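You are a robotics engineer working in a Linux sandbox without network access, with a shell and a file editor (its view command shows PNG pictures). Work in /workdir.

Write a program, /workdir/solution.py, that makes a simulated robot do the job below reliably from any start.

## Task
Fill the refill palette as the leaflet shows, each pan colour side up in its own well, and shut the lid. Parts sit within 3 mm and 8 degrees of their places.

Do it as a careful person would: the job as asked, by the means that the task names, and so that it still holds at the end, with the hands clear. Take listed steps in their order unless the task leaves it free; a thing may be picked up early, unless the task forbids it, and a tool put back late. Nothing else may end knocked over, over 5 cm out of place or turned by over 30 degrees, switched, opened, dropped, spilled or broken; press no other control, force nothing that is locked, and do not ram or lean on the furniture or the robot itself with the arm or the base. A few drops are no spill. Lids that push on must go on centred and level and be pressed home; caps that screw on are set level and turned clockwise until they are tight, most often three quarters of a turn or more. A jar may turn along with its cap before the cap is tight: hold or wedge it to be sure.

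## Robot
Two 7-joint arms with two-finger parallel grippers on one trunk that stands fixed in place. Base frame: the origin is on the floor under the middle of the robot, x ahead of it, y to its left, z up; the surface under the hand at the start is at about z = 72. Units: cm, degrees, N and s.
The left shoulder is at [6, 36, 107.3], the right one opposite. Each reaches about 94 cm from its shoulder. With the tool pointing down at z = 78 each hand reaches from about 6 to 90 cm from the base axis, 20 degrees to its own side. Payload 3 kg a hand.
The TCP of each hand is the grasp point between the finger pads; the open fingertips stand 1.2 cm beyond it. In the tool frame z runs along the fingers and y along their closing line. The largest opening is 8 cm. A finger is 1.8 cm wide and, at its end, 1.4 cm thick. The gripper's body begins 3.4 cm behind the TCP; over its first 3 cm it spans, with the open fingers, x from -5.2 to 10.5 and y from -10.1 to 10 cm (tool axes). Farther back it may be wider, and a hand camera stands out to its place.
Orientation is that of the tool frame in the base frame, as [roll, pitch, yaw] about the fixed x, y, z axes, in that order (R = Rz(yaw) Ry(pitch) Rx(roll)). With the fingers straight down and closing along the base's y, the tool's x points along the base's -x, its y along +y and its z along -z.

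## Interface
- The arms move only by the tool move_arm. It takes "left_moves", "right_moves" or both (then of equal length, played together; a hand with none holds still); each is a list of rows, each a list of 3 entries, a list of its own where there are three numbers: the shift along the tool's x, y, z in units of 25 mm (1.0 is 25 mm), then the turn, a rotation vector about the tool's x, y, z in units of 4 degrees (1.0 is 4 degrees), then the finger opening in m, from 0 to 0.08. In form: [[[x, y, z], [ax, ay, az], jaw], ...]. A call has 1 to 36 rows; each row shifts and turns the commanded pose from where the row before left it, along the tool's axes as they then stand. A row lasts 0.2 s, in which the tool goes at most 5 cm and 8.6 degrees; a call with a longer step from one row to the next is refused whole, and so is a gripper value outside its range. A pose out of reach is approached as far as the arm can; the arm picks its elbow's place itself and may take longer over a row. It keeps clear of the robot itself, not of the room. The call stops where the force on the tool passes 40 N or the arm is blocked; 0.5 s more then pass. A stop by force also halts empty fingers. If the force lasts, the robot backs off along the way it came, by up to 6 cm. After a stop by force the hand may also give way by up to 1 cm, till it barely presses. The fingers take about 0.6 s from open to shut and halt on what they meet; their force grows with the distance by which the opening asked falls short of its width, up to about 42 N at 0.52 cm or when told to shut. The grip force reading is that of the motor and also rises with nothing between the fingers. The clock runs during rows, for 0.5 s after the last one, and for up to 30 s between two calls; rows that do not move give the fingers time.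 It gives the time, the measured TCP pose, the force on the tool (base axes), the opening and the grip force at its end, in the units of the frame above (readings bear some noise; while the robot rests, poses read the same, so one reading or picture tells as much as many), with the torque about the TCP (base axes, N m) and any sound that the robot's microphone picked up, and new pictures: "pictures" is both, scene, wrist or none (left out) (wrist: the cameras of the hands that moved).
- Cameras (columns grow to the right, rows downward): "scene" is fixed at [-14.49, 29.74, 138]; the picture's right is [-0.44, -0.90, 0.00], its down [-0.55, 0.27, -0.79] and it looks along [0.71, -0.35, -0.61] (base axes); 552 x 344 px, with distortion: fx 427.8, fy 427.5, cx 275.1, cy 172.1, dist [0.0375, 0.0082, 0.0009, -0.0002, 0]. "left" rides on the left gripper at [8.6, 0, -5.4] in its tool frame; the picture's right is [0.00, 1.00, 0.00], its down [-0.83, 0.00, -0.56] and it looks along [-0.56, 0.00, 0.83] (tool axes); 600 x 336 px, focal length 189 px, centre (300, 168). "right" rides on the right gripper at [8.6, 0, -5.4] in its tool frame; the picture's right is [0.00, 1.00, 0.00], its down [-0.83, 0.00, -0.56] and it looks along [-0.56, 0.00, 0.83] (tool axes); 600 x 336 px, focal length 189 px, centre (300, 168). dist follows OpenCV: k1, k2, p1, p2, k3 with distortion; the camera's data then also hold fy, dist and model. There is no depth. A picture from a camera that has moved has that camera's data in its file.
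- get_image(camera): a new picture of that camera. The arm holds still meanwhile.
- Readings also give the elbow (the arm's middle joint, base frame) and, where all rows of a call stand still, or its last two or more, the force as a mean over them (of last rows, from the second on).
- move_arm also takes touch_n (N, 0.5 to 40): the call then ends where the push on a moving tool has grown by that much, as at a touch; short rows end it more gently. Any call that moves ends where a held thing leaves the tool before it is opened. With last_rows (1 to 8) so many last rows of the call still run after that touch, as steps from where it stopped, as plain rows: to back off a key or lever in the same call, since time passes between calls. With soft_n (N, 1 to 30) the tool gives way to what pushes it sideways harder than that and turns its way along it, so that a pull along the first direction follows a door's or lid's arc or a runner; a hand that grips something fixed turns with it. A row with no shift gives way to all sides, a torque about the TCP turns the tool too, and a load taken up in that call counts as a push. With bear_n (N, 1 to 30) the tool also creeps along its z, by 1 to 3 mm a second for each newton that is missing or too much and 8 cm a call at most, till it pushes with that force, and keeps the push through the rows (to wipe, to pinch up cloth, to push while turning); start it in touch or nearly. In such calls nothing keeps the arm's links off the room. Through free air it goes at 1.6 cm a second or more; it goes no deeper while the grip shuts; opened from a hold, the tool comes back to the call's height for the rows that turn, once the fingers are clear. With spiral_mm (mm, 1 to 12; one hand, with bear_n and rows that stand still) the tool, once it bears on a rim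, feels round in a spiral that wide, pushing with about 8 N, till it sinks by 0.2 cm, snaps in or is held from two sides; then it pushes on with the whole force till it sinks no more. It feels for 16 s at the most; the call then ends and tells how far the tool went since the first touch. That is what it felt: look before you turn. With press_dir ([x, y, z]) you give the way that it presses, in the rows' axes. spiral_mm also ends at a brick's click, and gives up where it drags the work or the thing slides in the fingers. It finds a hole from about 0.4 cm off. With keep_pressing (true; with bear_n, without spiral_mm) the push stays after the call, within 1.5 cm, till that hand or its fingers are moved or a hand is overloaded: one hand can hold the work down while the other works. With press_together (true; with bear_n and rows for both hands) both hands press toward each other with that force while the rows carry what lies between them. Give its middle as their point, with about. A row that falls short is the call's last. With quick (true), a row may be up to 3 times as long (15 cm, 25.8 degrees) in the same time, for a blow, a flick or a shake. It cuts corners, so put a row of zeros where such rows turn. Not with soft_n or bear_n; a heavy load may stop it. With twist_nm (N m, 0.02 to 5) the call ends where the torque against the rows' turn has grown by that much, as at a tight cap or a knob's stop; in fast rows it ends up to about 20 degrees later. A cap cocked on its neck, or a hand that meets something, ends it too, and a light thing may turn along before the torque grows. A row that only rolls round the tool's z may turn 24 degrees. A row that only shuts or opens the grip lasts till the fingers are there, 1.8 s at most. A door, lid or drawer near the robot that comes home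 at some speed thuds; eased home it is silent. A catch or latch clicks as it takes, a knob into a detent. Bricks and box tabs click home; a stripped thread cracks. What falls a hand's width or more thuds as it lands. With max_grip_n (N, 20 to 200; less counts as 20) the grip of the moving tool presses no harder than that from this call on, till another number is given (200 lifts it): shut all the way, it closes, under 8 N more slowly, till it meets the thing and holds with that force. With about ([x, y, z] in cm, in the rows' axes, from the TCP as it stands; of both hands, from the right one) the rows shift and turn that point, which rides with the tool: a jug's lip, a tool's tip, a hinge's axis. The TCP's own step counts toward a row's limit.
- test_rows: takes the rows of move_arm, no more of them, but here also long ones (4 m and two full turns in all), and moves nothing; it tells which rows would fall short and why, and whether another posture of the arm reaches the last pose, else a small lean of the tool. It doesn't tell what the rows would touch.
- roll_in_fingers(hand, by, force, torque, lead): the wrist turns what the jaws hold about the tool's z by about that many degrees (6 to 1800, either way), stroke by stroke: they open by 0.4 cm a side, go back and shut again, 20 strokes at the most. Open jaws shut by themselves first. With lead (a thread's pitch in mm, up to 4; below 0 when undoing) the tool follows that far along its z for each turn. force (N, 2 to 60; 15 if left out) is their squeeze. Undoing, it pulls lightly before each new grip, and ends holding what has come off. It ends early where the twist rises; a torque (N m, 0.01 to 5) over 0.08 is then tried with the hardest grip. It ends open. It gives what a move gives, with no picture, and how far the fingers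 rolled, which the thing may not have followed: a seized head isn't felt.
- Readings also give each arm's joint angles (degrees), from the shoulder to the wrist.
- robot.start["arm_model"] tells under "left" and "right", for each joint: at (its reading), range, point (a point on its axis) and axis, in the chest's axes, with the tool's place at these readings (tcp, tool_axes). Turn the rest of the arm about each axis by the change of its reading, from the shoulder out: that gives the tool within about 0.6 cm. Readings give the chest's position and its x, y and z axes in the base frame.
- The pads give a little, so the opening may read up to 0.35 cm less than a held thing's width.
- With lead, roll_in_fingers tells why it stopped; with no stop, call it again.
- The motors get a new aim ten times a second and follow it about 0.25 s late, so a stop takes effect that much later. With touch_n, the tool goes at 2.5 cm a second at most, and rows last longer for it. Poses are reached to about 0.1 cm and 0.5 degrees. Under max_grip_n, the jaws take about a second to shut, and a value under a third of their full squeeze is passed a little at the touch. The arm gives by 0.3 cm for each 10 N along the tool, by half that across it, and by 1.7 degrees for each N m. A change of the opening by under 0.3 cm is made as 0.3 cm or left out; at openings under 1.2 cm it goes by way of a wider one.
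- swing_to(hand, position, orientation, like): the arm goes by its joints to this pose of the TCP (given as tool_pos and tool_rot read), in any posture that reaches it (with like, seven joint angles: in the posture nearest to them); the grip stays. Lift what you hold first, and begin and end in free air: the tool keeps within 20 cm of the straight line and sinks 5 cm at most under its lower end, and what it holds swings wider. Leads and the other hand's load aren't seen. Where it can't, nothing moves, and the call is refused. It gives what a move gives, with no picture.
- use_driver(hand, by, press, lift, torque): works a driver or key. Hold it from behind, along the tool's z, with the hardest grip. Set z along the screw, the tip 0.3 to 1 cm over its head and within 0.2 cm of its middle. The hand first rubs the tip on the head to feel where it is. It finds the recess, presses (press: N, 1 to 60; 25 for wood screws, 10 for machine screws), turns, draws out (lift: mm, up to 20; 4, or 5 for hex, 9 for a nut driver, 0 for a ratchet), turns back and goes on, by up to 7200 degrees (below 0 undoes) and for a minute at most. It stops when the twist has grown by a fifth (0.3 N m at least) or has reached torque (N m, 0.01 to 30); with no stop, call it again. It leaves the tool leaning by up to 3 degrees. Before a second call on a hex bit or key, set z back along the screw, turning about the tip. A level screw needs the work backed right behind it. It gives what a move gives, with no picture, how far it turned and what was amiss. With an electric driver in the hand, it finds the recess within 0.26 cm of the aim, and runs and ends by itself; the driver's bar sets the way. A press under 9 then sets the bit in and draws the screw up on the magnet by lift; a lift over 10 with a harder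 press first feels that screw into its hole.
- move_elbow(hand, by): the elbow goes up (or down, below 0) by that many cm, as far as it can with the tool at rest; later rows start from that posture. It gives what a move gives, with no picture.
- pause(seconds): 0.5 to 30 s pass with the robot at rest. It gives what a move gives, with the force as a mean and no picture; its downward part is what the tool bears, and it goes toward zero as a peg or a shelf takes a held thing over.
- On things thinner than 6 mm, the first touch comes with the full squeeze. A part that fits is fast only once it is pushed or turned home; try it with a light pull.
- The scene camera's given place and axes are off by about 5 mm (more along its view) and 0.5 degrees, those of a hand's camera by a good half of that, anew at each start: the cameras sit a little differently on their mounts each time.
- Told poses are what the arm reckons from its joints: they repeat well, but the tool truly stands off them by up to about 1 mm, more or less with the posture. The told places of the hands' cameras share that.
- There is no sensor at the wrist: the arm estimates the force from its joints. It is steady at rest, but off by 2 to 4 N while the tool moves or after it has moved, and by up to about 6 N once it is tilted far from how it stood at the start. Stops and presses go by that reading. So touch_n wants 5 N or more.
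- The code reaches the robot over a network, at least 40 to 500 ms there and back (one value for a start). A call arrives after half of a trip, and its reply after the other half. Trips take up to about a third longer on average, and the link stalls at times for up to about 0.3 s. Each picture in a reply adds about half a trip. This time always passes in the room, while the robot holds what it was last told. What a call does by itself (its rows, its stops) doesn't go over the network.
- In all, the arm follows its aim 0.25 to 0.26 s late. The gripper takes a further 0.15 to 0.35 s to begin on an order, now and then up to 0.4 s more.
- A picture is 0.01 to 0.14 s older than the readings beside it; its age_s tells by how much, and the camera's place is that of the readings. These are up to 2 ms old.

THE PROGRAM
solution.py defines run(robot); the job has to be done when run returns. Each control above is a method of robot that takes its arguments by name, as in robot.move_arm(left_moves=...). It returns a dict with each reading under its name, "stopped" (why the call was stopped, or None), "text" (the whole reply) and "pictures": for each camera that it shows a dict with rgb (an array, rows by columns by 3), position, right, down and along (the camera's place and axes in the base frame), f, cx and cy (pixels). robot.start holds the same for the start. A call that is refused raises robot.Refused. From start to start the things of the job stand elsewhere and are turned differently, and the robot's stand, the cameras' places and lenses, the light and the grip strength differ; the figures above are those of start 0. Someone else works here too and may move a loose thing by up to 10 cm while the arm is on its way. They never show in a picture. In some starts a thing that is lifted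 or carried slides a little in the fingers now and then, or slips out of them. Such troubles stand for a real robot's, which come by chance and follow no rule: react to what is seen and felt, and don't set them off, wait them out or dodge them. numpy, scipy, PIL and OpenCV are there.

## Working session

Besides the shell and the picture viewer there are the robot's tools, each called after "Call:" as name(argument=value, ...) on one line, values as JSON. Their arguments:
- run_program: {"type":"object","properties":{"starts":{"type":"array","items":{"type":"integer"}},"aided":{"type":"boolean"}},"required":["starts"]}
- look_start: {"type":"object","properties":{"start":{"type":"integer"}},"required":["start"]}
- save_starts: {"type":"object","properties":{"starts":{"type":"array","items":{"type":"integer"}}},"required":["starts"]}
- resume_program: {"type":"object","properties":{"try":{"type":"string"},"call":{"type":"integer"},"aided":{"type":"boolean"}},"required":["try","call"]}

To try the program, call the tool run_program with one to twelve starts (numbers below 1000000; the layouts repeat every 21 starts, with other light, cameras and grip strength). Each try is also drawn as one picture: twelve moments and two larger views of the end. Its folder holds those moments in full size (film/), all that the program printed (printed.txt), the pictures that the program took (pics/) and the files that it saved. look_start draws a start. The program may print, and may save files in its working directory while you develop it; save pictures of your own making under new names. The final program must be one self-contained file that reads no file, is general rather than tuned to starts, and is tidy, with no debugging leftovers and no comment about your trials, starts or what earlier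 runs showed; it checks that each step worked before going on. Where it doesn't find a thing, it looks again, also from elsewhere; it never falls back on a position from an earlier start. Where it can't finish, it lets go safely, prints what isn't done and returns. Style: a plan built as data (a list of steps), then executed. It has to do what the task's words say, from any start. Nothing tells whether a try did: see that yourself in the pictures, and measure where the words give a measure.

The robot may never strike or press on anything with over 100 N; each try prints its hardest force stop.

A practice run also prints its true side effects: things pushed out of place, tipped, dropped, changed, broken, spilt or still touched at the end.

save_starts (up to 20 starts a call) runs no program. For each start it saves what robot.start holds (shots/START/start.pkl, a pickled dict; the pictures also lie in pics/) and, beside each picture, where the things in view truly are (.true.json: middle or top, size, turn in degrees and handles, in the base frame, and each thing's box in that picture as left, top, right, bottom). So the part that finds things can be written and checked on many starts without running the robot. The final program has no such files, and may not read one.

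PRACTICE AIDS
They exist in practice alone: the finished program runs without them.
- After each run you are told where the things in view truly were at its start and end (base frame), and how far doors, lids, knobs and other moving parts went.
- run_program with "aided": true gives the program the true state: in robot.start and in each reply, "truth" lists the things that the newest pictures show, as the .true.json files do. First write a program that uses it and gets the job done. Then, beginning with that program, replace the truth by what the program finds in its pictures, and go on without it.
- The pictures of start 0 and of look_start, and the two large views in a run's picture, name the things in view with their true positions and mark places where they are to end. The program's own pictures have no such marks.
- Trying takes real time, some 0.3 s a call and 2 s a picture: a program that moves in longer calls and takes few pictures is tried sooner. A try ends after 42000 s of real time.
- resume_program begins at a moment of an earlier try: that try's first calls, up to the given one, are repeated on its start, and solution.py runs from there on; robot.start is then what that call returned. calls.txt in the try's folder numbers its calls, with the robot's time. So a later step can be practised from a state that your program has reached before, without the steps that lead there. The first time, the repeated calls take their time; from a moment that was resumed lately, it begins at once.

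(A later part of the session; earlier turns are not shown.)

Call:
run_program(starts=[57,58,63,64,66,67,68,70,71,73,74,82])

```text
start 57: the program ran to its end; ended at 1165 s after 584 calls; force stops 0; side effects: none; picture: runs/032_start57/film.png
truly, at the start (base frame, cm): refill palette middle [47.0, -2.1, 72.6], turned -170.0 degrees; white eyeshadow pan middle [72.1, 4.3, 72.5], turned 8.0 degrees; yellow eyeshadow pan middle [61.9, 15.2, 72.5], turned 100.0 degrees; orange eyeshadow pan middle [48.1, -18.5, 72.5], turned -103.0 degrees; red eyeshadow pan middle [70.3, -17.0, 72.5], turned -76.0 degrees; pink eyeshadow pan middle [64.8, -16.9, 72.5], turned -62.0 degrees; brown eyeshadow pan middle [65.9, 6.1, 72.5], turned 173.0 degrees; green eyeshadow pan middle [75.4, -3.0, 72.5], turned 156.0 degrees; teal eyeshadow pan middle [76.9, -17.5, 72.5], turned 105.0 degrees; blue eyeshadow pan middle [65.3, -8.7, 72.5], turned -66.0 degrees; purple eyeshadow pan middle [80.2, -11.1, 72.5], turned 63.0 degrees; grey eyeshadow pan middle [82.1, 8.1, 72.5], turned -136.0 degrees; black eyeshadow pan middle [59.0, -17.4, 72.5], turned 120.0 degrees; highlighter pan middle [28.2, 4.6, 72.5], turned -19.0 degrees; rose blush pan middle [28.8, -9.0, 72.5], turned 78.0 degrees; peach blush pan middle [37.2, 14.4, 72.5], turned 36.0 degrees
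truly, at the end (base frame, cm): refill palette middle [47.5, -1.9, 72.6], turned -170.0 degrees; white eyeshadow pan middle [58.5, -5.3, 73.2], turned 10.0 degrees; yellow eyeshadow pan middle [54.4, -5.9, 73.2], turned 100.0 degrees; orange eyeshadow pan middle [50.4, -6.6, 73.2], turned -80.0 degrees; red eyeshadow pan middle [46.4, -7.4, 73.1], turned -80.0 degrees; pink eyeshadow pan middle [42.4, -8.0, 73.2], turned -80.0 degrees; brown eyeshadow pan middle [38.3, -8.8, 73.2], turned -170.0 degrees; green eyeshadow pan middle [57.8, -1.3, 73.2], turned 100.0 degrees; teal eyeshadow pan middle [53.8, -2.0, 73.2], turned 100.0 degrees; blue eyeshadow pan middle [49.8, -2.7, 73.2], turned 10.0 degrees; purple eyeshadow pan middle [45.7, -3.4, 73.1], turned 100.0 degrees; grey eyeshadow pan middle [41.7, -4.1, 73.2], turned -170.0 degrees; black eyeshadow pan middle [37.6, -4.9, 73.2], turned 100.0 degrees; highlighter pan middle [55.6, 2.6, 73.1], turned -24.0 degrees; rose blush pan middle [49.8, 1.6, 73.1], turned 73.0 degrees; peach blush pan middle [44.0, 0.5, 73.1], turned 32.0 degrees
The palette is filled and its lid is shut.
584 calls; slips 0 troubles 0 []

start 58: the program ran to its end; ended at 1309 s after 636 calls; force stops 0; side effects: none; picture: runs/032_start58/film.png
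truly, at the start (base frame, cm): refill palette middle [47.8, -2.7, 72.6], turned 178.0 degrees; white eyeshadow pan middle [63.7, 11.8, 72.5], turned 39.0 degrees; yellow eyeshadow pan middle [71.2, 13.8, 72.5], turned -122.0 degrees; orange eyeshadow pan middle [67.8, 4.6, 72.5], turned -159.0 degrees; red eyeshadow pan middle [66.7, -1.6, 72.5], turned -101.0 degrees; pink eyeshadow pan middle [77.6, 9.8, 72.5], turned 18.0 degrees; brown eyeshadow pan middle [83.1, -19.1, 72.5], turned 19.0 degrees; green eyeshadow pan middle [76.8, -17.5, 72.5], turned -16.0 degrees; teal eyeshadow pan middle [78.0, 20.3, 72.5], turned -64.0 degrees; blue eyeshadow pan middle [73.3, -12.0, 72.5], turned -125.0 degrees; purple eyeshadow pan middle [80.4, 4.5, 72.5], turned 9.0 degrees; grey eyeshadow pan middle [75.7, -3.0, 72.5], turned -115.0 degrees; black eyeshadow pan middle [86.4, 17.6, 72.5], turned -121.0 degrees; highlighter pan middle [51.3, -17.6, 72.5], turned -143.0 degrees; rose blush pan middle [56.9, 17.7, 72.5], turned -51.0 degrees; peach blush pan middle [36.5, -19.3, 72.5], turned 21.0 degrees
truly, at the end (base frame, cm): refill palette middle [48.4, -2.5, 72.6], turned 177.0 degrees; white eyeshadow pan middle [58.3, -8.2, 73.2], turned -3.0 degrees; yellow eyeshadow pan middle [54.3, -8.0, 73.2], turned -93.0 degrees; orange eyeshadow pan middle [50.1, -7.8, 73.2], turned 177.0 degrees; red eyeshadow pan middle [46.0, -7.6, 73.2], turned -93.0 degrees; pink eyeshadow pan middle [42.0, -7.4, 73.2], turned -3.0 degrees; brown eyeshadow pan middle [37.9, -7.2, 73.2], turned -3.0 degrees; green eyeshadow pan middle [58.6, -4.3, 73.2], turned -3.0 degrees; teal eyeshadow pan middle [54.5, -4.1, 73.2], turned -93.0 degrees; blue eyeshadow pan middle [50.4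, -3.8, 73.2], turned -93.0 degrees; purple eyeshadow pan middle [46.3, -3.6, 73.2], turned -93.0 degrees; grey eyeshadow pan middle [42.2, -3.4, 73.2], turned 177.0 degrees; black eyeshadow pan middle [38.1, -3.2, 73.2], turned -93.0 degrees; highlighter pan middle [57.2, 0.1, 73.1], turned -147.0 degrees; rose blush pan middle [51.4, 0.4, 73.1], turned -54.0 degrees; peach blush pan middle [45.6, 0.6, 73.1], turned 14.0 degrees
The palette is filled and its lid is shut.
636 calls; slips 0 troubles 1 []

start 63: the program ran to its end; ended at 1112 s after 583 calls; force stops 0; side effects: none; picture: runs/032_start63/film.png
truly, at the start (base frame, cm): refill palette middle [53.1, -4.4, 72.6], turned 106.0 degrees; white eyeshadow pan middle [70.2, 9.7, 72.5], turned -114.0 degrees; yellow eyeshadow pan middle [76.2, 5.7, 72.5], turned 52.0 degrees; orange eyeshadow pan middle [35.0, -13.9, 72.5], turned -32.0 degrees; red eyeshadow pan middle [87.4, 14.1, 72.5], turned -72.0 degrees; pink eyeshadow pan middle [80.2, -7.6, 72.5], turned 74.0 degrees; brown eyeshadow pan middle [72.0, 19.9, 72.5], turned 0.0 degrees; green eyeshadow pan middle [59.9, 21.4, 72.5], turned -103.0 degrees; teal eyeshadow pan middle [82.2, -0.4, 72.5], turned -112.0 degrees; blue eyeshadow pan middle [79.9, 11.5, 72.5], turned -17.0 degrees; purple eyeshadow pan middle [61.9, 14.4, 72.5], turned -33.0 degrees; grey eyeshadow pan middle [72.9, -16.4, 72.5], turned 96.0 degrees; black eyeshadow pan middle [73.3, -10.6, 72.5], turned 125.0 degrees; highlighter pan middle [28.4, -4.3, 72.5], turned 154.0 degrees; rose blush pan middle [29.4, -17.5, 72.5], turned 98.0 degrees; peach blush pan middle [49.1, 14.9, 72.5], turned -63.0 degrees
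truly, at the end (base frame, cm): refill palette middle [53.4, -5.4, 72.6], turned 106.0 degrees; white eyeshadow pan middle [51.1, -16.6, 73.2], turned 16.0 degrees; yellow eyeshadow pan middle [50.0, -12.7, 73.2], turned 16.0 degrees; orange eyeshadow pan middle [48.9, -8.7, 73.2], turned -74.0 degrees; red eyeshadow pan middle [47.8, -4.8, 73.2], turned -74.0 degrees; pink eyeshadow pan middle [46.6, -0.9, 73.2], turned -74.0 degrees; brown eyeshadow pan middle [45.6, 3.1, 73.2], turned 16.0 degrees; green eyeshadow pan middle [55.0, -15.5, 73.2], turned -74.0 degrees; teal eyeshadow pan middle [53.9, -11.6, 73.2], turned -74.0 degrees; blue eyeshadow pan middle [52.7, -7.7, 73.2], turned 16.0 degrees; purple eyeshadow pan middle [51.6, -3.7, 73.2], turned -74.0 degrees; grey eyeshadow pan middle [50.5, 0.2, 73.2], turned -164.0 degrees; black eyeshadow pan middle [49.4, 4.2, 73.2], turned -164.0 degrees; highlighter pan middle [58.6, -12.9, 73.1], turned 140.0 degrees; rose blush pan middle [57.0, -7.3, 73.1], turned 98.0 degrees; peach blush pan middle [55.4, -1.7, 73.1], turned -62.0 degrees
The palette is filled and its lid is shut.
583 calls; slips 0 troubles 1 []

start 64: the program ran to its end; ended at 1193 s after 609 calls; force stops 0; side effects: none; picture: runs/032_start64/film.png
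truly, at the start (base frame, cm): refill palette middle [53.9, 0.7, 72.6], turned 177.0 degrees; white eyeshadow pan middle [65.9, 13.7, 72.5], turned -92.0 degrees; yellow eyeshadow pan middle [59.8, 18.9, 72.5], turned 79.0 degrees; orange eyeshadow pan middle [52.8, -14.4, 72.5], turned 39.0 degrees; red eyeshadow pan middle [53.9, 20.1, 72.5], turned 129.0 degrees; pink eyeshadow pan middle [58.3, -18.4, 72.5], turned 157.0 degrees; brown eyeshadow pan middle [47.5, 13.5, 72.5], turned -113.0 degrees; green eyeshadow pan middle [80.1, -16.7, 72.5], turned 46.0 degrees; teal eyeshadow pan middle [89.5, 11.4, 72.5], turned -123.0 degrees; blue eyeshadow pan middle [80.6, 5.4, 72.5], turned 129.0 degrees; purple eyeshadow pan middle [74.6, -13.2, 72.5], turned 92.0 degrees; grey eyeshadow pan middle [75.9, -5.0, 72.5], turned 97.0 degrees; black eyeshadow pan middle [77.4, 0.3, 72.5], turned 170.0 degrees; highlighter pan middle [34.0, 19.7, 72.5], turned -110.0 degrees; rose blush pan middle [40.6, 16.5, 72.5], turned 83.0 degrees; peach blush pan middle [32.7, -1.4, 72.5], turned -157.0 degrees
truly, at the end (base frame, cm): refill palette middle [54.9, 0.7, 72.6], turned 176.0 degrees; white eyeshadow pan middle [64.8, -5.2, 73.2], turned -94.0 degrees; yellow eyeshadow pan middle [60.7, -4.9, 73.2], turned 86.0 degrees; orange eyeshadow pan middle [56.6, -4.6, 73.2], turned 86.0 degrees; red eyeshadow pan middle [52.5, -4.3, 73.2], turned 176.0 degrees; pink eyeshadow pan middle [48.4, -4.1, 73.2], turned 176.0 degrees; brown eyeshadow pan middle [44.3, -3.9, 73.1], turned -94.0 degrees; green eyeshadow pan middle [65.0, -1.1, 73.2], turned -4.0 degrees; teal eyeshadow pan middle [61.0, -0.8, 73.2], turned -94.0 degrees; blue eyeshadow pan middle [56.9, -0.7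, 73.2], turned 86.0 degrees; purple eyeshadow pan middle [52.8, -0.4, 73.2], turned 86.0 degrees; grey eyeshadow pan middle [48.7, -0.1, 73.2], turned -4.0 degrees; black eyeshadow pan middle [44.6, 0.2, 73.2], turned 87.0 degrees; highlighter pan middle [63.8, 3.1, 73.1], turned -113.0 degrees; rose blush pan middle [58.0, 3.5, 73.1], turned 79.0 degrees; peach blush pan middle [52.2, 3.9, 73.1], turned -160.0 degrees
The palette is filled and its lid is shut.
609 calls; slips 0 troubles 0 []

start 66: the program ran to its end; ended at 950 s after 524 calls; force stops 0; side effects: none; picture: runs/032_start66/film.png
truly, at the start (base frame, cm): refill palette middle [56.3, 3.7, 72.6], turned -110.0 degrees; white eyeshadow pan middle [57.3, -21.5, 72.5], turned -50.0 degrees; yellow eyeshadow pan middle [78.5, 9.6, 72.5], turned 108.0 degrees; orange eyeshadow pan middle [39.4, -10.4, 72.5], turned -136.0 degrees; red eyeshadow pan middle [83.8, 8.6, 72.5], turned 34.0 degrees; pink eyeshadow pan middle [77.1, -24.9, 72.5], turned -136.0 degrees; brown eyeshadow pan middle [77.5, -7.9, 72.5], turned -71.0 degrees; green eyeshadow pan middle [73.8, 2.4, 72.5], turned -7.0 degrees; teal eyeshadow pan middle [41.5, -17.1, 72.5], turned -176.0 degrees; blue eyeshadow pan middle [82.9, -14.4, 72.5], turned -51.0 degrees; purple eyeshadow pan middle [53.8, -16.5, 72.5], turned -172.0 degrees; grey eyeshadow pan middle [73.8, -17.7, 72.5], turned -77.0 degrees; black eyeshadow pan middle [71.1, -8.8, 72.5], turned -34.0 degrees; highlighter pan middle [29.0, -16.4, 72.5], turned -15.0 degrees; rose blush pan middle [30.8, 0.1, 72.5], turned 22.0 degrees; peach blush pan middle [40.4, 8.8, 72.5], turned -54.0 degrees
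truly, at the end (base frame, cm): refill palette middle [56.5, 4.1, 72.6], turned -110.0 degrees; white eyeshadow pan middle [64.9, 12.0, 73.2], turned 160.0 degrees; yellow eyeshadow pan middle [63.5, 8.2, 73.2], turned -109.0 degrees; orange eyeshadow pan middle [62.1, 4.3, 73.2], turned -110.0 degrees; red eyeshadow pan middle [60.7, 0.5, 73.2], turned 161.0 degrees; pink eyeshadow pan middle [59.3, -3.4, 73.2], turned -110.0 degrees; brown eyeshadow pan middle [57.9, -7.3, 73.2], turned 160.0 degrees; green eyeshadow pan middle [61.1, 13.4, 73.2], turned -19.0 degrees; teal eyeshadow pan middle [59.7, 9.5, 73.2], turned 160.0 degrees; blue eyeshadow pan middle [58.4, 5.6, 73.2], turned -20.0 degrees; purple eyeshadow pan middle [56.9, 1.8, 73.2], turned 159.0 degrees; grey eyeshadow pan middle [55.6, -2.0, 73.2], turned -110.0 degrees; black eyeshadow pan middle [54.1, -5.9, 73.2], turned -20.0 degrees; highlighter pan middle [56.7, 13.4, 73.1], turned -25.0 degrees; rose blush pan middle [54.7, 7.8, 73.1], turned 17.0 degrees; peach blush pan middle [52.7, 2.4, 73.1], turned -59.0 degrees
The palette is filled and its lid is shut.
524 calls; slips 1 troubles 1 []

start 67: the program ran to its end; ended at 1246 s after 703 calls; force stops 0; side effects: none; picture: runs/032_start67/film.png
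truly, at the start (base frame, cm): refill palette middle [47.2, -12.6, 72.6], turned -85.0 degrees; white eyeshadow pan middle [65.8, 9.1, 72.5], turned 166.0 degrees; yellow eyeshadow pan middle [62.4, -10.3, 72.5], turned -140.0 degrees; orange eyeshadow pan middle [79.6, -22.8, 72.5], turned -79.0 degrees; red eyeshadow pan middle [75.7, -7.4, 72.5], turned -84.0 degrees; pink eyeshadow pan middle [61.8, -23.7, 72.5], turned -179.0 degrees; brown eyeshadow pan middle [78.7, 15.1, 72.5], turned 25.0 degrees; green eyeshadow pan middle [65.3, -2.0, 72.5], turned 102.0 degrees; teal eyeshadow pan middle [77.6, 7.7, 72.5], turned 43.0 degrees; blue eyeshadow pan middle [60.8, 8.3, 72.5], turned -84.0 degrees; purple eyeshadow pan middle [61.5, 2.9, 72.5], turned 104.0 degrees; grey eyeshadow pan middle [61.2, 14.5, 72.5], turned 93.0 degrees; black eyeshadow pan middle [85.2, 12.3, 72.5], turned -38.0 degrees; highlighter pan middle [47.0, 6.8, 72.5], turned 160.0 degrees; rose blush pan middle [40.0, 6.1, 72.5], turned 92.0 degrees; peach blush pan middle [32.6, -22.4, 72.5], turned 123.0 degrees
truly, at the end (base frame, cm): refill palette middle [47.0, -12.0, 72.6], turned -85.0 degrees; white eyeshadow pan middle [51.3, -1.4, 73.2], turned 5.0 degrees; yellow eyeshadow pan middle [51.7, -5.4, 73.2], turned 95.0 degrees; orange eyeshadow pan middle [52.0, -9.5, 73.2], turned -86.0 degrees; red eyeshadow pan middle [52.3, -13.6, 73.2], turned -175.0 degrees; pink eyeshadow pan middle [52.6, -17.7, 73.2], turned 5.0 degrees; brown eyeshadow pan middle [53.0, -21.8, 73.2], turned 5.0 degrees; green eyeshadow pan middle [47.3, -1.7, 73.2], turned 95.0 degrees; teal eyeshadow pan middle [47.7, -5.7, 73.2], turned 5.0 degrees; blue eyeshadow pan middle [48.0, -9.8,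 73.2], turned 4.0 degrees; purple eyeshadow pan middle [48.3, -13.9, 73.2], turned 95.0 degrees; grey eyeshadow pan middle [48.6, -18.0, 73.2], turned 95.0 degrees; black eyeshadow pan middle [49.0, -22.1, 73.2], turned 5.0 degrees; highlighter pan middle [43.3, -3.5, 73.1], turned 165.0 degrees; rose blush pan middle [43.8, -9.3, 73.1], turned 51.0 degrees; peach blush pan middle [44.3, -15.1, 73.1], turned 127.0 degrees
The palette is filled and its lid is shut.
703 calls; slips 0 troubles 1 []

start 68: the program ran to its end; ended at 1788 s after 859 calls; force stops 0; side effects: none; picture: runs/032_start68/film.png
truly, at the start (base frame, cm): refill palette middle [55.9, -7.8, 72.6], turned -170.0 degrees; white eyeshadow pan middle [76.4, -10.3, 72.5], turned -155.0 degrees; yellow eyeshadow pan middle [71.5, 5.8, 72.5], turned -11.0 degrees; orange eyeshadow pan middle [63.2, 8.9, 72.5], turned -120.0 degrees; red eyeshadow pan middle [80.8, -3.5, 72.5], turned 54.0 degrees; pink eyeshadow pan middle [85.2, 3.0, 72.5], turned 104.0 degrees; brown eyeshadow pan middle [88.5, 8.0, 72.5], turned -16.0 degrees; green eyeshadow pan middle [82.4, -17.1, 72.5], turned -173.0 degrees; teal eyeshadow pan middle [48.5, -22.3, 72.5], turned 166.0 degrees; blue eyeshadow pan middle [50.7, 6.2, 72.5], turned -5.0 degrees; purple eyeshadow pan middle [51.2, 14.7, 72.5], turned 160.0 degrees; grey eyeshadow pan middle [58.1, 12.4, 72.5], turned 8.0 degrees; black eyeshadow pan middle [68.6, -22.5, 72.5], turned 159.0 degrees; highlighter pan middle [31.5, -9.3, 72.5], turned -39.0 degrees; rose blush pan middle [37.7, -4.9, 72.5], turned -4.0 degrees; peach blush pan middle [44.8, 10.2, 72.5], turned 65.0 degrees
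truly, at the end (base frame, cm): refill palette middle [56.6, -7.5, 72.6], turned -170.0 degrees; white eyeshadow pan middle [67.6, -10.7, 73.2], turned -80.0 degrees; yellow eyeshadow pan middle [63.6, -11.5, 73.2], turned 10.0 degrees; orange eyeshadow pan middle [59.6, -12.2, 73.2], turned -170.0 degrees; red eyeshadow pan middle [55.5, -12.9, 73.2], turned 10.0 degrees; pink eyeshadow pan middle [51.5, -13.7, 73.2], turned 100.0 degrees; brown eyeshadow pan middle [47.5, -14.4, 73.2], turned 10.0 degrees; green eyeshadow pan middle [66.9, -6.8, 73.2], turned -170.0 degrees; teal eyeshadow pan middle [62.9, -7.5, 73.2], turned 100.0 degrees; blue eyeshadow pan middle [58.9, -8.3, 73.2], turned 10.0 degrees; purple eyeshadow pan middle [54.8, -9.0, 73.2], turned -170.0 degrees; grey eyeshadow pan middle [50.8, -9.7, 73.2], turned 10.0 degrees; black eyeshadow pan middle [46.7, -10.4, 73.2], turned -170.0 degrees; highlighter pan middle [64.6, -3.0, 73.1], turned -14.0 degrees; rose blush pan middle [58.9, -3.9, 73.1], turned 36.0 degrees; peach blush pan middle [44.8, 10.2, 72.5], turned 65.0 degrees
Not done: set the second applicator into its well (no hand can get at the second applicator).
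Not done: set the peach blush into its well (the peach blush is not to be seen).
Not done: see every part in its well (no hand can get at the second applicator).
Not done: shut the lid (an earlier step is not done).
859 calls; slips 2 troubles 24 []

start 70: the program ran to its end; ended at 1334 s after 630 calls; force stops 0; side effects: none; picture: runs/032_start70/film.png
truly, at the start (base frame, cm): refill palette middle [58.2, 14.5, 72.6], turned -40.0 degrees; white eyeshadow pan middle [69.0, 25.5, 72.5], turned 162.0 degrees; yellow eyeshadow pan middle [82.1, 31.0, 72.5], turned 154.0 degrees; orange eyeshadow pan middle [53.7, -6.8, 72.5], turned 86.0 degrees; red eyeshadow pan middle [89.2, 41.1, 72.5], turned 2.0 degrees; pink eyeshadow pan middle [82.5, 10.2, 72.5], turned 146.0 degrees; brown eyeshadow pan middle [85.4, 21.5, 72.5], turned 132.0 degrees; green eyeshadow pan middle [75.8, 28.3, 72.5], turned 40.0 degrees; teal eyeshadow pan middle [79.5, 22.3, 72.5], turned 83.0 degrees; blue eyeshadow pan middle [80.4, 15.5, 72.5], turned 97.0 degrees; purple eyeshadow pan middle [77.5, 5.8, 72.5], turned -125.0 degrees; grey eyeshadow pan middle [74.4, 46.5, 72.5], turned -116.0 degrees; black eyeshadow pan middle [72.0, 31.2, 72.5], turned -10.0 degrees; highlighter pan middle [37.0, -0.7, 72.5], turned -91.0 degrees; rose blush pan middle [68.8, -4.1, 72.5], turned -21.0 degrees; peach blush pan middle [46.2, 6.1, 72.5], turned 42.0 degrees
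truly, at the end (base frame, cm): refill palette middle [57.7, 15.1, 72.6], turned -39.0 degrees; white eyeshadow pan middle [53.1, 25.6, 73.2], turned -130.0 degrees; yellow eyeshadow pan middle [56.3, 23.0, 73.2], turned 141.0 degrees; orange eyeshadow pan middle [59.5, 20.4, 73.2], turned -129.0 degrees; red eyeshadow pan middle [62.6, 17.8, 73.2], turned 51.0 degrees; pink eyeshadow pan middle [65.8, 15.1, 73.2], turned -129.0 degrees; brown eyeshadow pan middle [69.0, 12.6, 73.2], turned -129.0 degrees; green eyeshadow pan middle [50.6, 22.5, 73.2], turned 51.0 degrees; teal eyeshadow pan middle [53.7, 19.9, 73.2], turned 51.0 degrees; blue eyeshadow pan middle [56.9, 17.3, 73.2], turned 141.0 degrees; purple eyeshadow pan middle [60.0, 14.7, 73.2], turned -129.0 degrees; grey eyeshadow pan middle [63.2, 12.1, 73.2], turned -129.0 degrees; black eyeshadow pan middle [66.4, 9.5, 73.2], turned 141.0 degrees; highlighter pan middle [49.0, 18.3, 73.1], turned -86.0 degrees; rose blush pan middle [53.6, 14.5, 73.1], turned -16.0 degrees; peach blush pan middle [58.0, 10.9, 73.1], turned 47.0 degrees
The palette is filled and its lid is shut.
630 calls; slips 0 troubles 2 []

start 71: the program ran to its end; ended at 1279 s after 720 calls; force stops 0; side effects: none; picture: runs/032_start71/film.png
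truly, at the start (base frame, cm): refill palette middle [57.9, -6.0, 72.6], turned 180.0 degrees; white eyeshadow pan middle [86.0, -8.7, 72.5], turned -8.0 degrees; yellow eyeshadow pan middle [77.5, 1.0, 72.5], turned -57.0 degrees; orange eyeshadow pan middle [78.6, 16.5, 72.5], turned -120.0 degrees; red eyeshadow pan middle [50.3, 7.4, 72.5], turned -158.0 degrees; pink eyeshadow pan middle [76.6, -13.7, 72.5], turned 21.0 degrees; brown eyeshadow pan middle [72.6, -20.5, 72.5], turned 82.0 degrees; green eyeshadow pan middle [59.4, -22.8, 72.5], turned -128.0 degrees; teal eyeshadow pan middle [85.8, -1.0, 72.5], turned -170.0 degrees; blue eyeshadow pan middle [83.9, -21.7, 72.5], turned 16.0 degrees; purple eyeshadow pan middle [84.3, 11.9, 72.5], turned -88.0 degrees; grey eyeshadow pan middle [86.7, 4.3, 72.5], turned -58.0 degrees; black eyeshadow pan middle [72.8, 4.8, 72.5], turned 98.0 degrees; highlighter pan middle [34.5, -20.4, 72.5], turned 87.0 degrees; rose blush pan middle [66.9, 10.1, 72.5], turned 33.0 degrees; peach blush pan middle [58.6, 9.3, 72.5], turned 80.0 degrees
truly, at the end (base frame, cm): refill palette middle [58.5, -6.1, 72.6], turned -180.0 degrees; white eyeshadow pan middle [68.8, -11.2, 73.2], turned -89.0 degrees; yellow eyeshadow pan middle [64.8, -11.2, 73.2], turned -90.0 degrees; orange eyeshadow pan middle [60.6, -11.3, 73.2], turned -90.0 degrees; red eyeshadow pan middle [56.5, -11.3, 73.2], turned -90.0 degrees; pink eyeshadow pan middle [52.5, -11.3, 73.2], turned 90.0 degrees; brown eyeshadow pan middle [48.3, -11.3, 73.2], turned 90.0 degrees; green eyeshadow pan middle [68.8, -7.2, 73.2], turned -90.0 degrees; teal eyeshadow pan middle [64.7, -7.2, 73.2], turned 90.0 degrees; blue eyeshadow pan middle [60.6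, -7.2, 73.2], turned 0.0 degrees; purple eyeshadow pan middle [56.5, -7.3, 73.2], turned 0.0 degrees; grey eyeshadow pan middle [52.4, -7.3, 73.2], turned 0.0 degrees; black eyeshadow pan middle [48.3, -7.3, 73.2], turned 91.0 degrees; highlighter pan middle [67.2, -3.0, 73.1], turned 118.0 degrees; rose blush pan middle [61.4, -3.1, 73.1], turned 34.0 degrees; peach blush pan middle [55.6, -3.1, 73.1], turned 80.0 degrees
The palette is filled and its lid is shut.
720 calls; slips 2 troubles 2 []

start 73: the program ran to its end; ended at 1726 s after 876 calls; force stops 0; side effects: none; picture: runs/032_start73/film.png
truly, at the start (base frame, cm): refill palette middle [53.1, -10.8, 72.6], turned 81.0 degrees; white eyeshadow pan middle [84.5, -0.4, 72.5], turned -3.0 degrees; yellow eyeshadow pan middle [77.5, 0.7, 72.5], turned -55.0 degrees; orange eyeshadow pan middle [52.7, 10.6, 72.5], turned 67.0 degrees; red eyeshadow pan middle [82.2, -13.0, 72.5], turned 79.0 degrees; pink eyeshadow pan middle [86.9, -22.7, 72.5], turned -44.0 degrees; brown eyeshadow pan middle [67.2, -14.6, 72.5], turned 123.0 degrees; green eyeshadow pan middle [68.3, -3.0, 72.5], turned -157.0 degrees; teal eyeshadow pan middle [86.9, 4.5, 72.5], turned -71.0 degrees; blue eyeshadow pan middle [75.0, -10.4, 72.5], turned 111.0 degrees; purple eyeshadow pan middle [82.1, 13.9, 72.5], turned -144.0 degrees; grey eyeshadow pan middle [61.6, 12.1, 72.5], turned -13.0 degrees; black eyeshadow pan middle [78.8, -22.6, 72.5], turned 95.0 degrees; highlighter pan middle [37.4, -4.7, 72.5], turned 76.0 degrees; rose blush pan middle [30.1, 3.5, 72.5], turned -73.0 degrees; peach blush pan middle [30.2, -7.4, 72.5], turned 13.0 degrees
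truly, at the end (base frame, cm): refill palette middle [53.1, -11.1, 72.6], turned 81.0 degrees; white eyeshadow pan middle [46.3, -20.3, 73.2], turned -9.0 degrees; yellow eyeshadow pan middle [47.0, -16.3, 73.2], turned 81.0 degrees; orange eyeshadow pan middle [47.6, -12.3, 73.2], turned 81.0 degrees; red eyeshadow pan middle [48.3, -8.2, 73.2], turned -99.0 degrees; pink eyeshadow pan middle [48.9, -4.2, 73.2], turned 81.0 degrees; brown eyeshadow pan middle [49.6, -0.1, 73.2], turned 171.0 degrees; green eyeshadow pan middle [50.2, -20.9, 73.1], turned 171.0 degrees; teal eyeshadow pan middle [92.3, 4.4, 72.5], turned -64.0 degrees; blue eyeshadow pan middle [51.6, -12.9, 73.2], turned 81.0 degrees; purple eyeshadow pan middle [52.2, -8.9, 73.2], turned 81.0 degrees; grey eyeshadow pan middle [52.9, -4.8, 73.2], turned -9.0 degrees; black eyeshadow pan middle [53.5, -0.7, 73.2], turned 81.0 degrees; highlighter pan middle [54.7, -20.2, 73.1], turned 82.0 degrees; rose blush pan middle [55.6, -14.4, 73.1], turned -67.0 degrees; peach blush pan middle [56.5, -8.7, 73.1], turned 4.0 degrees
Not done: set the teal pan into its well (no hand can get at the teal pan).
Not done: see every part in its well (no hand can get at the teal pan).
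Not done: shut the lid (an earlier step is not done).
876 calls; slips 1 troubles 13 []

start 74: the program ran to its end; ended at 1270 s after 598 calls; force stops 0; side effects: none; picture: runs/032_start74/film.png
truly, at the start (base frame, cm): refill palette middle [50.5, 1.2, 72.6], turned -180.0 degrees; white eyeshadow pan middle [73.2, -5.0, 72.5], turned -26.0 degrees; yellow eyeshadow pan middle [81.2, 20.4, 72.5], turned -13.0 degrees; orange eyeshadow pan middle [71.3, 19.3, 72.5], turned -27.0 degrees; red eyeshadow pan middle [79.7, -9.8, 72.5], turned 156.0 degrees; pink eyeshadow pan middle [80.5, -1.5, 72.5], turned -23.0 degrees; brown eyeshadow pan middle [87.2, 10.9, 72.5], turned 141.0 degrees; green eyeshadow pan middle [71.2, 9.1, 72.5], turned -137.0 degrees; teal eyeshadow pan middle [76.5, -16.6, 72.5], turned 89.0 degrees; blue eyeshadow pan middle [55.1, -11.4, 72.5], turned 159.0 degrees; purple eyeshadow pan middle [68.5, -9.8, 72.5], turned 86.0 degrees; grey eyeshadow pan middle [56.0, 13.7, 72.5], turned -15.0 degrees; black eyeshadow pan middle [56.5, -16.5, 72.5], turned 137.0 degrees; highlighter pan middle [35.2, 12.4, 72.5], turned -9.0 degrees; rose blush pan middle [32.5, 19.3, 72.5], turned -83.0 degrees; bronzer pan middle [29.0, -10.2, 72.5], turned -23.0 degrees
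truly, at the end (base frame, cm): refill palette middle [51.2, 1.4, 72.6], turned 180.0 degrees; white eyeshadow pan middle [61.4, -3.8, 73.2], turned -90.0 degrees; yellow eyeshadow pan middle [57.3, -3.8, 73.2], turned 0.0 degrees; orange eyeshadow pan middle [53.3, -3.8, 73.2], turned 0.0 degrees; red eyeshadow pan middle [49.1, -3.8, 73.2], turned -180.0 degrees; pink eyeshadow pan middle [45.0, -3.8, 73.2], turned 0.0 degrees; brown eyeshadow pan middle [40.9, -3.7, 73.2], turned 90.0 degrees; green eyeshadow pan middle [61.5, 0.2, 73.2], turned 180.0 degrees; teal eyeshadow pan middle [57.4, 0.1, 73.2], turned 180.0 degrees; blue eyeshadow pan middle [53.3, 0.3, 73.2], turned 180.0 degrees; purple eyeshadow pan middle [49.2, 0.2, 73.2], turned 90.0 degrees; grey eyeshadow pan middle [45.1, 0.2, 73.2], turned 0.0 degrees; black eyeshadow pan middle [40.9, 0.2, 73.2], turned 180.0 degrees; highlighter pan middle [59.9, 4.4, 73.1], turned -9.0 degrees; rose blush pan middle [54.1, 4.4, 73.1], turned 36.0 degrees; peach blush pan middle [48.3, 4.4, 73.1], turned -171.0 degrees
The palette is filled and its lid is shut.
598 calls; slips 0 troubles 2 []

start 82: the program ran to its end; ended at 1246 s after 641 calls; force stops 0; side effects: none; picture: runs/032_start82/film.png
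truly, at the start (base frame, cm): refill palette middle [57.0, -0.9, 72.6], turned 77.0 degrees; white eyeshadow pan middle [72.6, -6.7, 72.5], turned -150.0 degrees; yellow eyeshadow pan middle [80.5, 1.4, 72.5], turned -67.0 degrees; orange eyeshadow pan middle [78.8, -14.1, 72.5], turned -97.0 degrees; red eyeshadow pan middle [79.6, -6.1, 72.5], turned -67.0 degrees; pink eyeshadow pan middle [56.1, -21.2, 72.5], turned 163.0 degrees; brown eyeshadow pan middle [79.1, 8.8, 72.5], turned -85.0 degrees; green eyeshadow pan middle [83.8, -13.8, 72.5], turned -164.0 degrees; teal eyeshadow pan middle [72.3, 3.6, 72.5], turned 134.0 degrees; blue eyeshadow pan middle [77.6, 13.7, 72.5], turned 89.0 degrees; purple eyeshadow pan middle [68.3, -21.9, 72.5], turned 15.0 degrees; grey eyeshadow pan middle [79.3, -19.8, 72.5], turned -117.0 degrees; black eyeshadow pan middle [72.6, 14.9, 72.5], turned -37.0 degrees; highlighter pan middle [42.3, -8.8, 72.5], turned 10.0 degrees; rose blush pan middle [34.6, -5.6, 72.5], turned -151.0 degrees; peach blush pan middle [31.7, -14.8, 72.5], turned -145.0 degrees
truly, at the end (base frame, cm): refill palette middle [56.9, -1.4, 72.6], turned 77.0 degrees; white eyeshadow pan middle [49.6, -10.2, 73.2], turned -103.0 degrees; yellow eyeshadow pan middle [50.5, -6.2, 73.2], turned 167.0 degrees; orange eyeshadow pan middle [51.3, -2.2, 73.2], turned 77.0 degrees; red eyeshadow pan middle [52.2, 1.8, 73.2], turned 77.0 degrees; pink eyeshadow pan middle [53.1, 5.8, 73.2], turned 167.0 degrees; brown eyeshadow pan middle [54.0, 9.8, 73.2], turned 167.0 degrees; green eyeshadow pan middle [53.5, -11.1, 73.2], turned -13.0 degrees; teal eyeshadow pan middle [54.3, -7.1, 73.2], turned 167.0 degrees; blue eyeshadow pan middle [55.2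, -3.1, 73.2], turned 77.0 degrees; purple eyeshadow pan middle [56.1, 0.9, 73.2], turned 77.0 degrees; grey eyeshadow pan middle [57.0, 4.8, 73.2], turned -103.0 degrees; black eyeshadow pan middle [57.9, 8.9, 73.2], turned -103.0 degrees; highlighter pan middle [57.8, -10.6, 73.1], turned 28.0 degrees; rose blush pan middle [59.2, -4.9, 73.1], turned -179.0 degrees; peach blush pan middle [60.4, 0.8, 73.1], turned -143.0 degrees
The palette is filled and its lid is shut.
641 calls; slips 0 troubles 1 []
```

```bash
cd /workdir; W=110 ./ev 032 | awk '{k=$0; sub(/^\[[0-9]+\] /,"",k); if(k!=p)print; p=k}'; W=200 ./lg 032_start68 380 640 "SEAT|STAGE|FOUND|TROUBLE|PUSH|lid now|STEP|seated\?" | head -50
```

```text
== 032_start57 feel:27 real 979.31 cpu 113.98
== 032_start58 feel:34 real 1018.47 cpu 103.72
[245] TROUBLE blue pan it was not where it had been
== 032_start63 feel:26 real 915.21 cpu 97.72
[155] TROUBLE orange pan it was not where it had been
== 032_start64 feel:24 real 1049.53 cpu 141.24
== 032_start66 feel:22 real 907.39 cpu 144.58
[494] SLIP bronzer [ 50.7 -3.05 78.15 -19.9 0. ] stopped in row 2 (left hand): the held thing left the tool 88
== 032_start67 feel:44 real 1096.17 cpu 151.26
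[446] TROUBLE grey pan it does not go into its well
== 032_start68 feel:17 real 1557.54 cpu 401.74
[289] SLIP black pan [ 58.33 6.07 76.29 330.9 -0.3 ] stopped in row 28 (right hand): the held thing left the t
[411] SLIP first applicator [ 49.24 6.37 76.4 -20.62 -4.2 ] stopped in row 8 (left hand): the held thing left 
[434] TROUBLE first applicator no hand can get at the first applicator
[456] TROUBLE first applicator it lay otherwise than it had seemed
[486] TROUBLE second applicator no hand can get at the second applicator
[583] TROUBLE highlighter no hand can get at the second applicator
[648] TROUBLE peach blush it was not where it had been
[717] TROUBLE peach blush the peach blush is not to be seen
[747] TROUBLE see every part in its well no hand can get at the second applicator
== 032_start70 feel:27 real 1155.03 cpu 156.13
[214] TROUBLE orange pan the fingers did not get it squarely
[301] TROUBLE brown pan it was not where it had been
== 032_start71 feel:24 real 1104.18 cpu 154.34
[369] SLIP purple pan [74.1 4.85 76.69 34.04 12.1 ] stopped in row 7 (left hand): the held thing left the tool
[647] SLIP bronzer [49.58 -2.57 76.47 90.6 0.3 ] stopped in row 6 (left hand): the held thing left the tool 11
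== 032_start73 feel:21 real 1570.54 cpu 398.83
[250] TROUBLE teal pan it was not where it had been
[261] TROUBLE teal pan no hand can get at the teal pan
[460] SLIP first applicator [45.82 10.79 76.05 87.6 0.1 ] stopped in row 28 (left hand): the held thing left t
[763] TROUBLE see every part in its well no hand can get at the teal pan
== 032_start74 feel:26 real 1034.05 cpu 114.67
[164] TROUBLE pink pan it was not where it had been
[528] TROUBLE rose blush it lay otherwise than it had seemed
== 032_start82 feel:34 real 980.57 cpu 93.79
[173] TROUBLE orange pan it does not go into its well
[383] STEP set the black pan into its well
[383] SEAT black pan left G0,0 [61.36 6.81 73.78 66.55 0.] [46.71 -10.51 74.43 100.23 0.] 5.36
[400] STEP set the first applicator into its well
[400] SEAT first applicator left G-4,0.4 [36.81 13.24 73.74 -50. -4.] [61.62 -0.3 74.39 10.2 -4.] 9.31
[411] TROUBLE set the first applicator into its well the part slipped out
[419] seated? first applicator [] False
[434] TROUBLE set the first applicator into its well no hand can get at the first applicator
[449] SEAT first applicator left G12,0 [38.5 -23.8 73.84 210. 12.] [61.45 -0.43 74.49 189.5 12.] 15.72
[456] TROUBLE set the first applicator into its well it lay otherwise than it had seemed
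[456] STAGE first applicator left G0,0 42 [38.57 -24.47 73.38 65.69 0.] [38. -24. 73.38 65.69 0.] 19.16
[468] SEAT first applicator left G0,0 [38.1 -24.02 73.68 65.7 0.] [61.45 -0.43 74.33 9.5 0.] 6.34
[486] STEP set the second applicator into its well
[486] TROUBLE set the second applicator into its well no hand can get at the second applicator
[501] TROUBLE set the second applicator into its well no hand can get at the second applicator
[517] TROUBLE set the second applicator into its well no hand can get at the second applicator
[531] TROUBLE set the second applicator into its well no hand can get at the second applicator
[547] TROUBLE set the second applicator into its well no hand can get at the second applicator
[563] TROUBLE set the second applicator into its well no hand can get at the second applicator
[577] TROUBLE set the second applicator into its well no hand can get at the second applicator
[577] STEP set the highlighter into its well
[583] seated? second applicator [] False
[583] FOUND second applicator [43.6 9.28 73.73 154.7] 73.80 False
[583] TROUBLE set the highlighter into its well no hand can get at the second applicator
[597] SEAT highlighter left G0,0 [31.6 -9.25 73.78 75. 0.] [64.84 -3.11 74.43 99.5 0.] 5.21
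[625] seated? highlighter [0.03 0.03 -0.05] -0.00 0.65 3 True
[625] STEP set the rose blush into its well
[625] SEAT rose blush left G0,0 [37.75 -5.05 73.78 60. 0.] [58.94 -4.02 74.43 100.17 0.] 5.68
```

View /workdir/runs/032_start68/film.png

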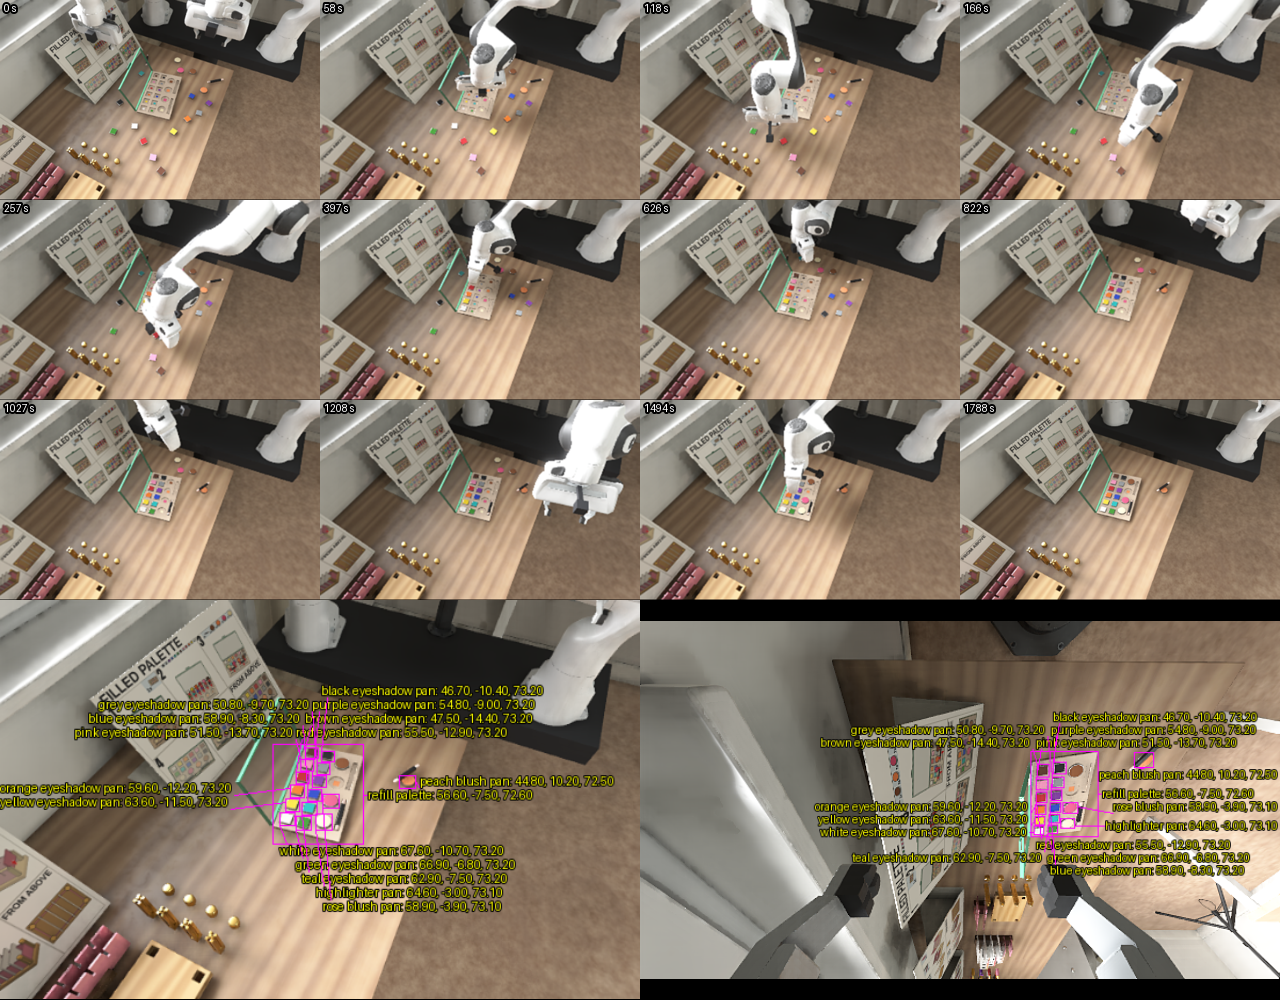

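```bash
cd /workdir && wc -l src/* && cat src/p4*
```

```text
   231 src/p1.py
   506 src/p2.py
   253 src/p3.py
    99 src/p4.py
   243 src/p5.py
   312 src/p6.py
   248 src/p7.py
   177 src/p8.py
  2069 total
# ---------------------------------------------------------------------- grasps

HOVER = 3.7        # height of an empty hand over its grasp
LIFT = 2.7         # height of a carried part over the table
BITE = 0.42        # how far the fingers reach down a part that goes into a well
FETCH_BITE = 0.72  # the same for a part that is only moved on the table
ROOM = 0.55        # the least clearance at a grasp
UPENDED = -32.0    # the hand's tilt when it stands a pan on its edge
AIM = 0.05         # a held part sits about this much farther from the camera than it seems
PROUD = {SQUARE: 0.11, ROUND: 0.11, STICK: 0.21}    # how far over a well's floor the fingertips may meet the tray
FEELING = [(0, 0), (0.13, 0), (-0.13, 0), (0, 0.13), (0, -0.13), (0.27, 0), (-0.27, 0), (0.42, 0), (-0.42, 0), (0, 0)]


@dataclass(frozen=True)
class Grip:
    """How the fingers sit on a part."""
    tilt: float
    shift: float    # of the TCP toward the camera's side
    bite: float

    def poses(self, tops, headings):
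        """The hand's poses on a part whose top's middle is at `tops`."""
        tops, heading = np.broadcast_arrays(np.asarray(tops, float)[..., :3], np.asarray(headings, float)[..., None])
        heading, tilt = heading[..., 0], np.radians(self.tilt)
        tcp = tops + turned("z", heading) @ [self.shift, 0, 1.2 * np.cos(tilt) + 0.9 * abs(np.sin(tilt)) - self.bite]
        return np.concatenate([tcp, heading[..., None], np.full_like(heading, self.tilt)[..., None]], -1)

    def upended(self, shape, places, heading):
        """The poses at which the hand, leaning the other way, stands a pan so that it will topple onto `places`."""
        swing, thickness = self.tilt - UPENDED, shape.height / 2
        centre = (-shape.half[0] - thickness, 0, TABLE + np.abs(turned("y", swing)[2]) @ (*shape.half, thickness))
        tcp = centre + turned("y", swing) @ self.poses((0, 0, thickness), 0)[:3]
        return np.c_[places[:, :2], np.zeros((len(places), 3))] + (*(turned("z", heading) @ tcp), heading, UPENDED)

    def load(self, shape):
        """Points, as balls in the tool's frame, along the sides of a part that is held like this."""
        x, y = shape.half
        balls = rods(*[((-x, side * y, -0.3), (x, side * y, -0.3), 0.0) for side in (-1, 1)])
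        pose = self.poses(np.zeros(3), 0)
        return np.c_[(balls[:, :3] - pose[:3]) @ tool_axes(pose), balls[:, 3]]


@dataclass
class Move:
    """One way to take a part and bring it somewhere."""
    cost: float
    hand: Arm
    grip: Grip
    skew: float       # of the jaws against the part's sides
    source: np.ndarray
    target: np.ndarray


@dataclass
class Hold:
    """A part in the fingers."""
    well: Well
    move: Move
    spot: np.ndarray    # relative to the hand


SEATING_GRIPS = [Grip(tilt, shift, BITE) for tilt, shift in (
    (0, 0), (0, 0.4), (-4, 0.4), (-8, 0.4), (-6, 0), (6, 0), (12, 0))]
FETCH_GRIPS = [Grip(tilt, 0, FETCH_BITE) for tilt in (0, -10, -18, 10, 20, 28, 35, 42, 50, 58)]
STRAY_GRIPS = SEATING_GRIPS + [Grip(tilt, 0, bite)
                               for tilt in (0, -8, 10, 20, 35) for bite in (0.8, 0.6, 0.45, 0.3, 0.15)]
DIAGONAL = 45      # the skew at which a square pan is held by two corners; other skewed parts turn as the jaws shut
SKEWS = {SQUARE: (0, -8, 8, DIAGONAL), ROUND: (0,), STICK: (0, -12, 12, -28, 28, -42, 42, -55, 55)}
TURNING_GRIPS = {SQUARE: Grip(50, -0.85, 0.75), ROUND: Grip(50, -0.35, 0.75)}
TOPPLING_GRIPS = [Grip(tilt, 0, 0.7) for tilt in (0, 15, 30, 45)]


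def raised(poses, by=HOVER):
    return poses + np.array([0, 0, by, 0, 0])


def headings_on(period, yaw):
    """All headings that differ from the yaw by whole periods; without a period, every 15 degrees."""
    period = period or 15.0
    return np.arange(yaw % period - 180, 420, period)


def opening_for(shape, skew=0.0):
    """How wide the jaws come down around a part."""
    cos, sin = np.cos(np.radians(skew)), abs(np.sin(np.radians(skew)))
    return 2 * min(shape.half[1] * cos + shape.half[0] * sin, (shape.half[1] + FINGERTIPS[0] * sin) / cos) + 1.1


def grasp_costs(arm, poses, boxes, opening, load=()):
    """What speaks against coming straight down to each pose; infinite where it cannot be done."""
    room, slack = arm.check(poses, boxes, opening, load)
    for lift in (HOVER / 2, HOVER):
        usable = room > ROOM
        if usable.any():
            above = arm.check(raised(poses[usable], lift), boxes, opening, load)
            room[usable], slack[usable] = np.minimum((room[usable], slack[usable]), above)
    costs = 6 / np.clip(room, ROOM, 2.5) + np.maximum(15 - slack, 0) / 4
    return np.where(room > ROOM, costs + arm.misgivings(poses), np.inf)
```

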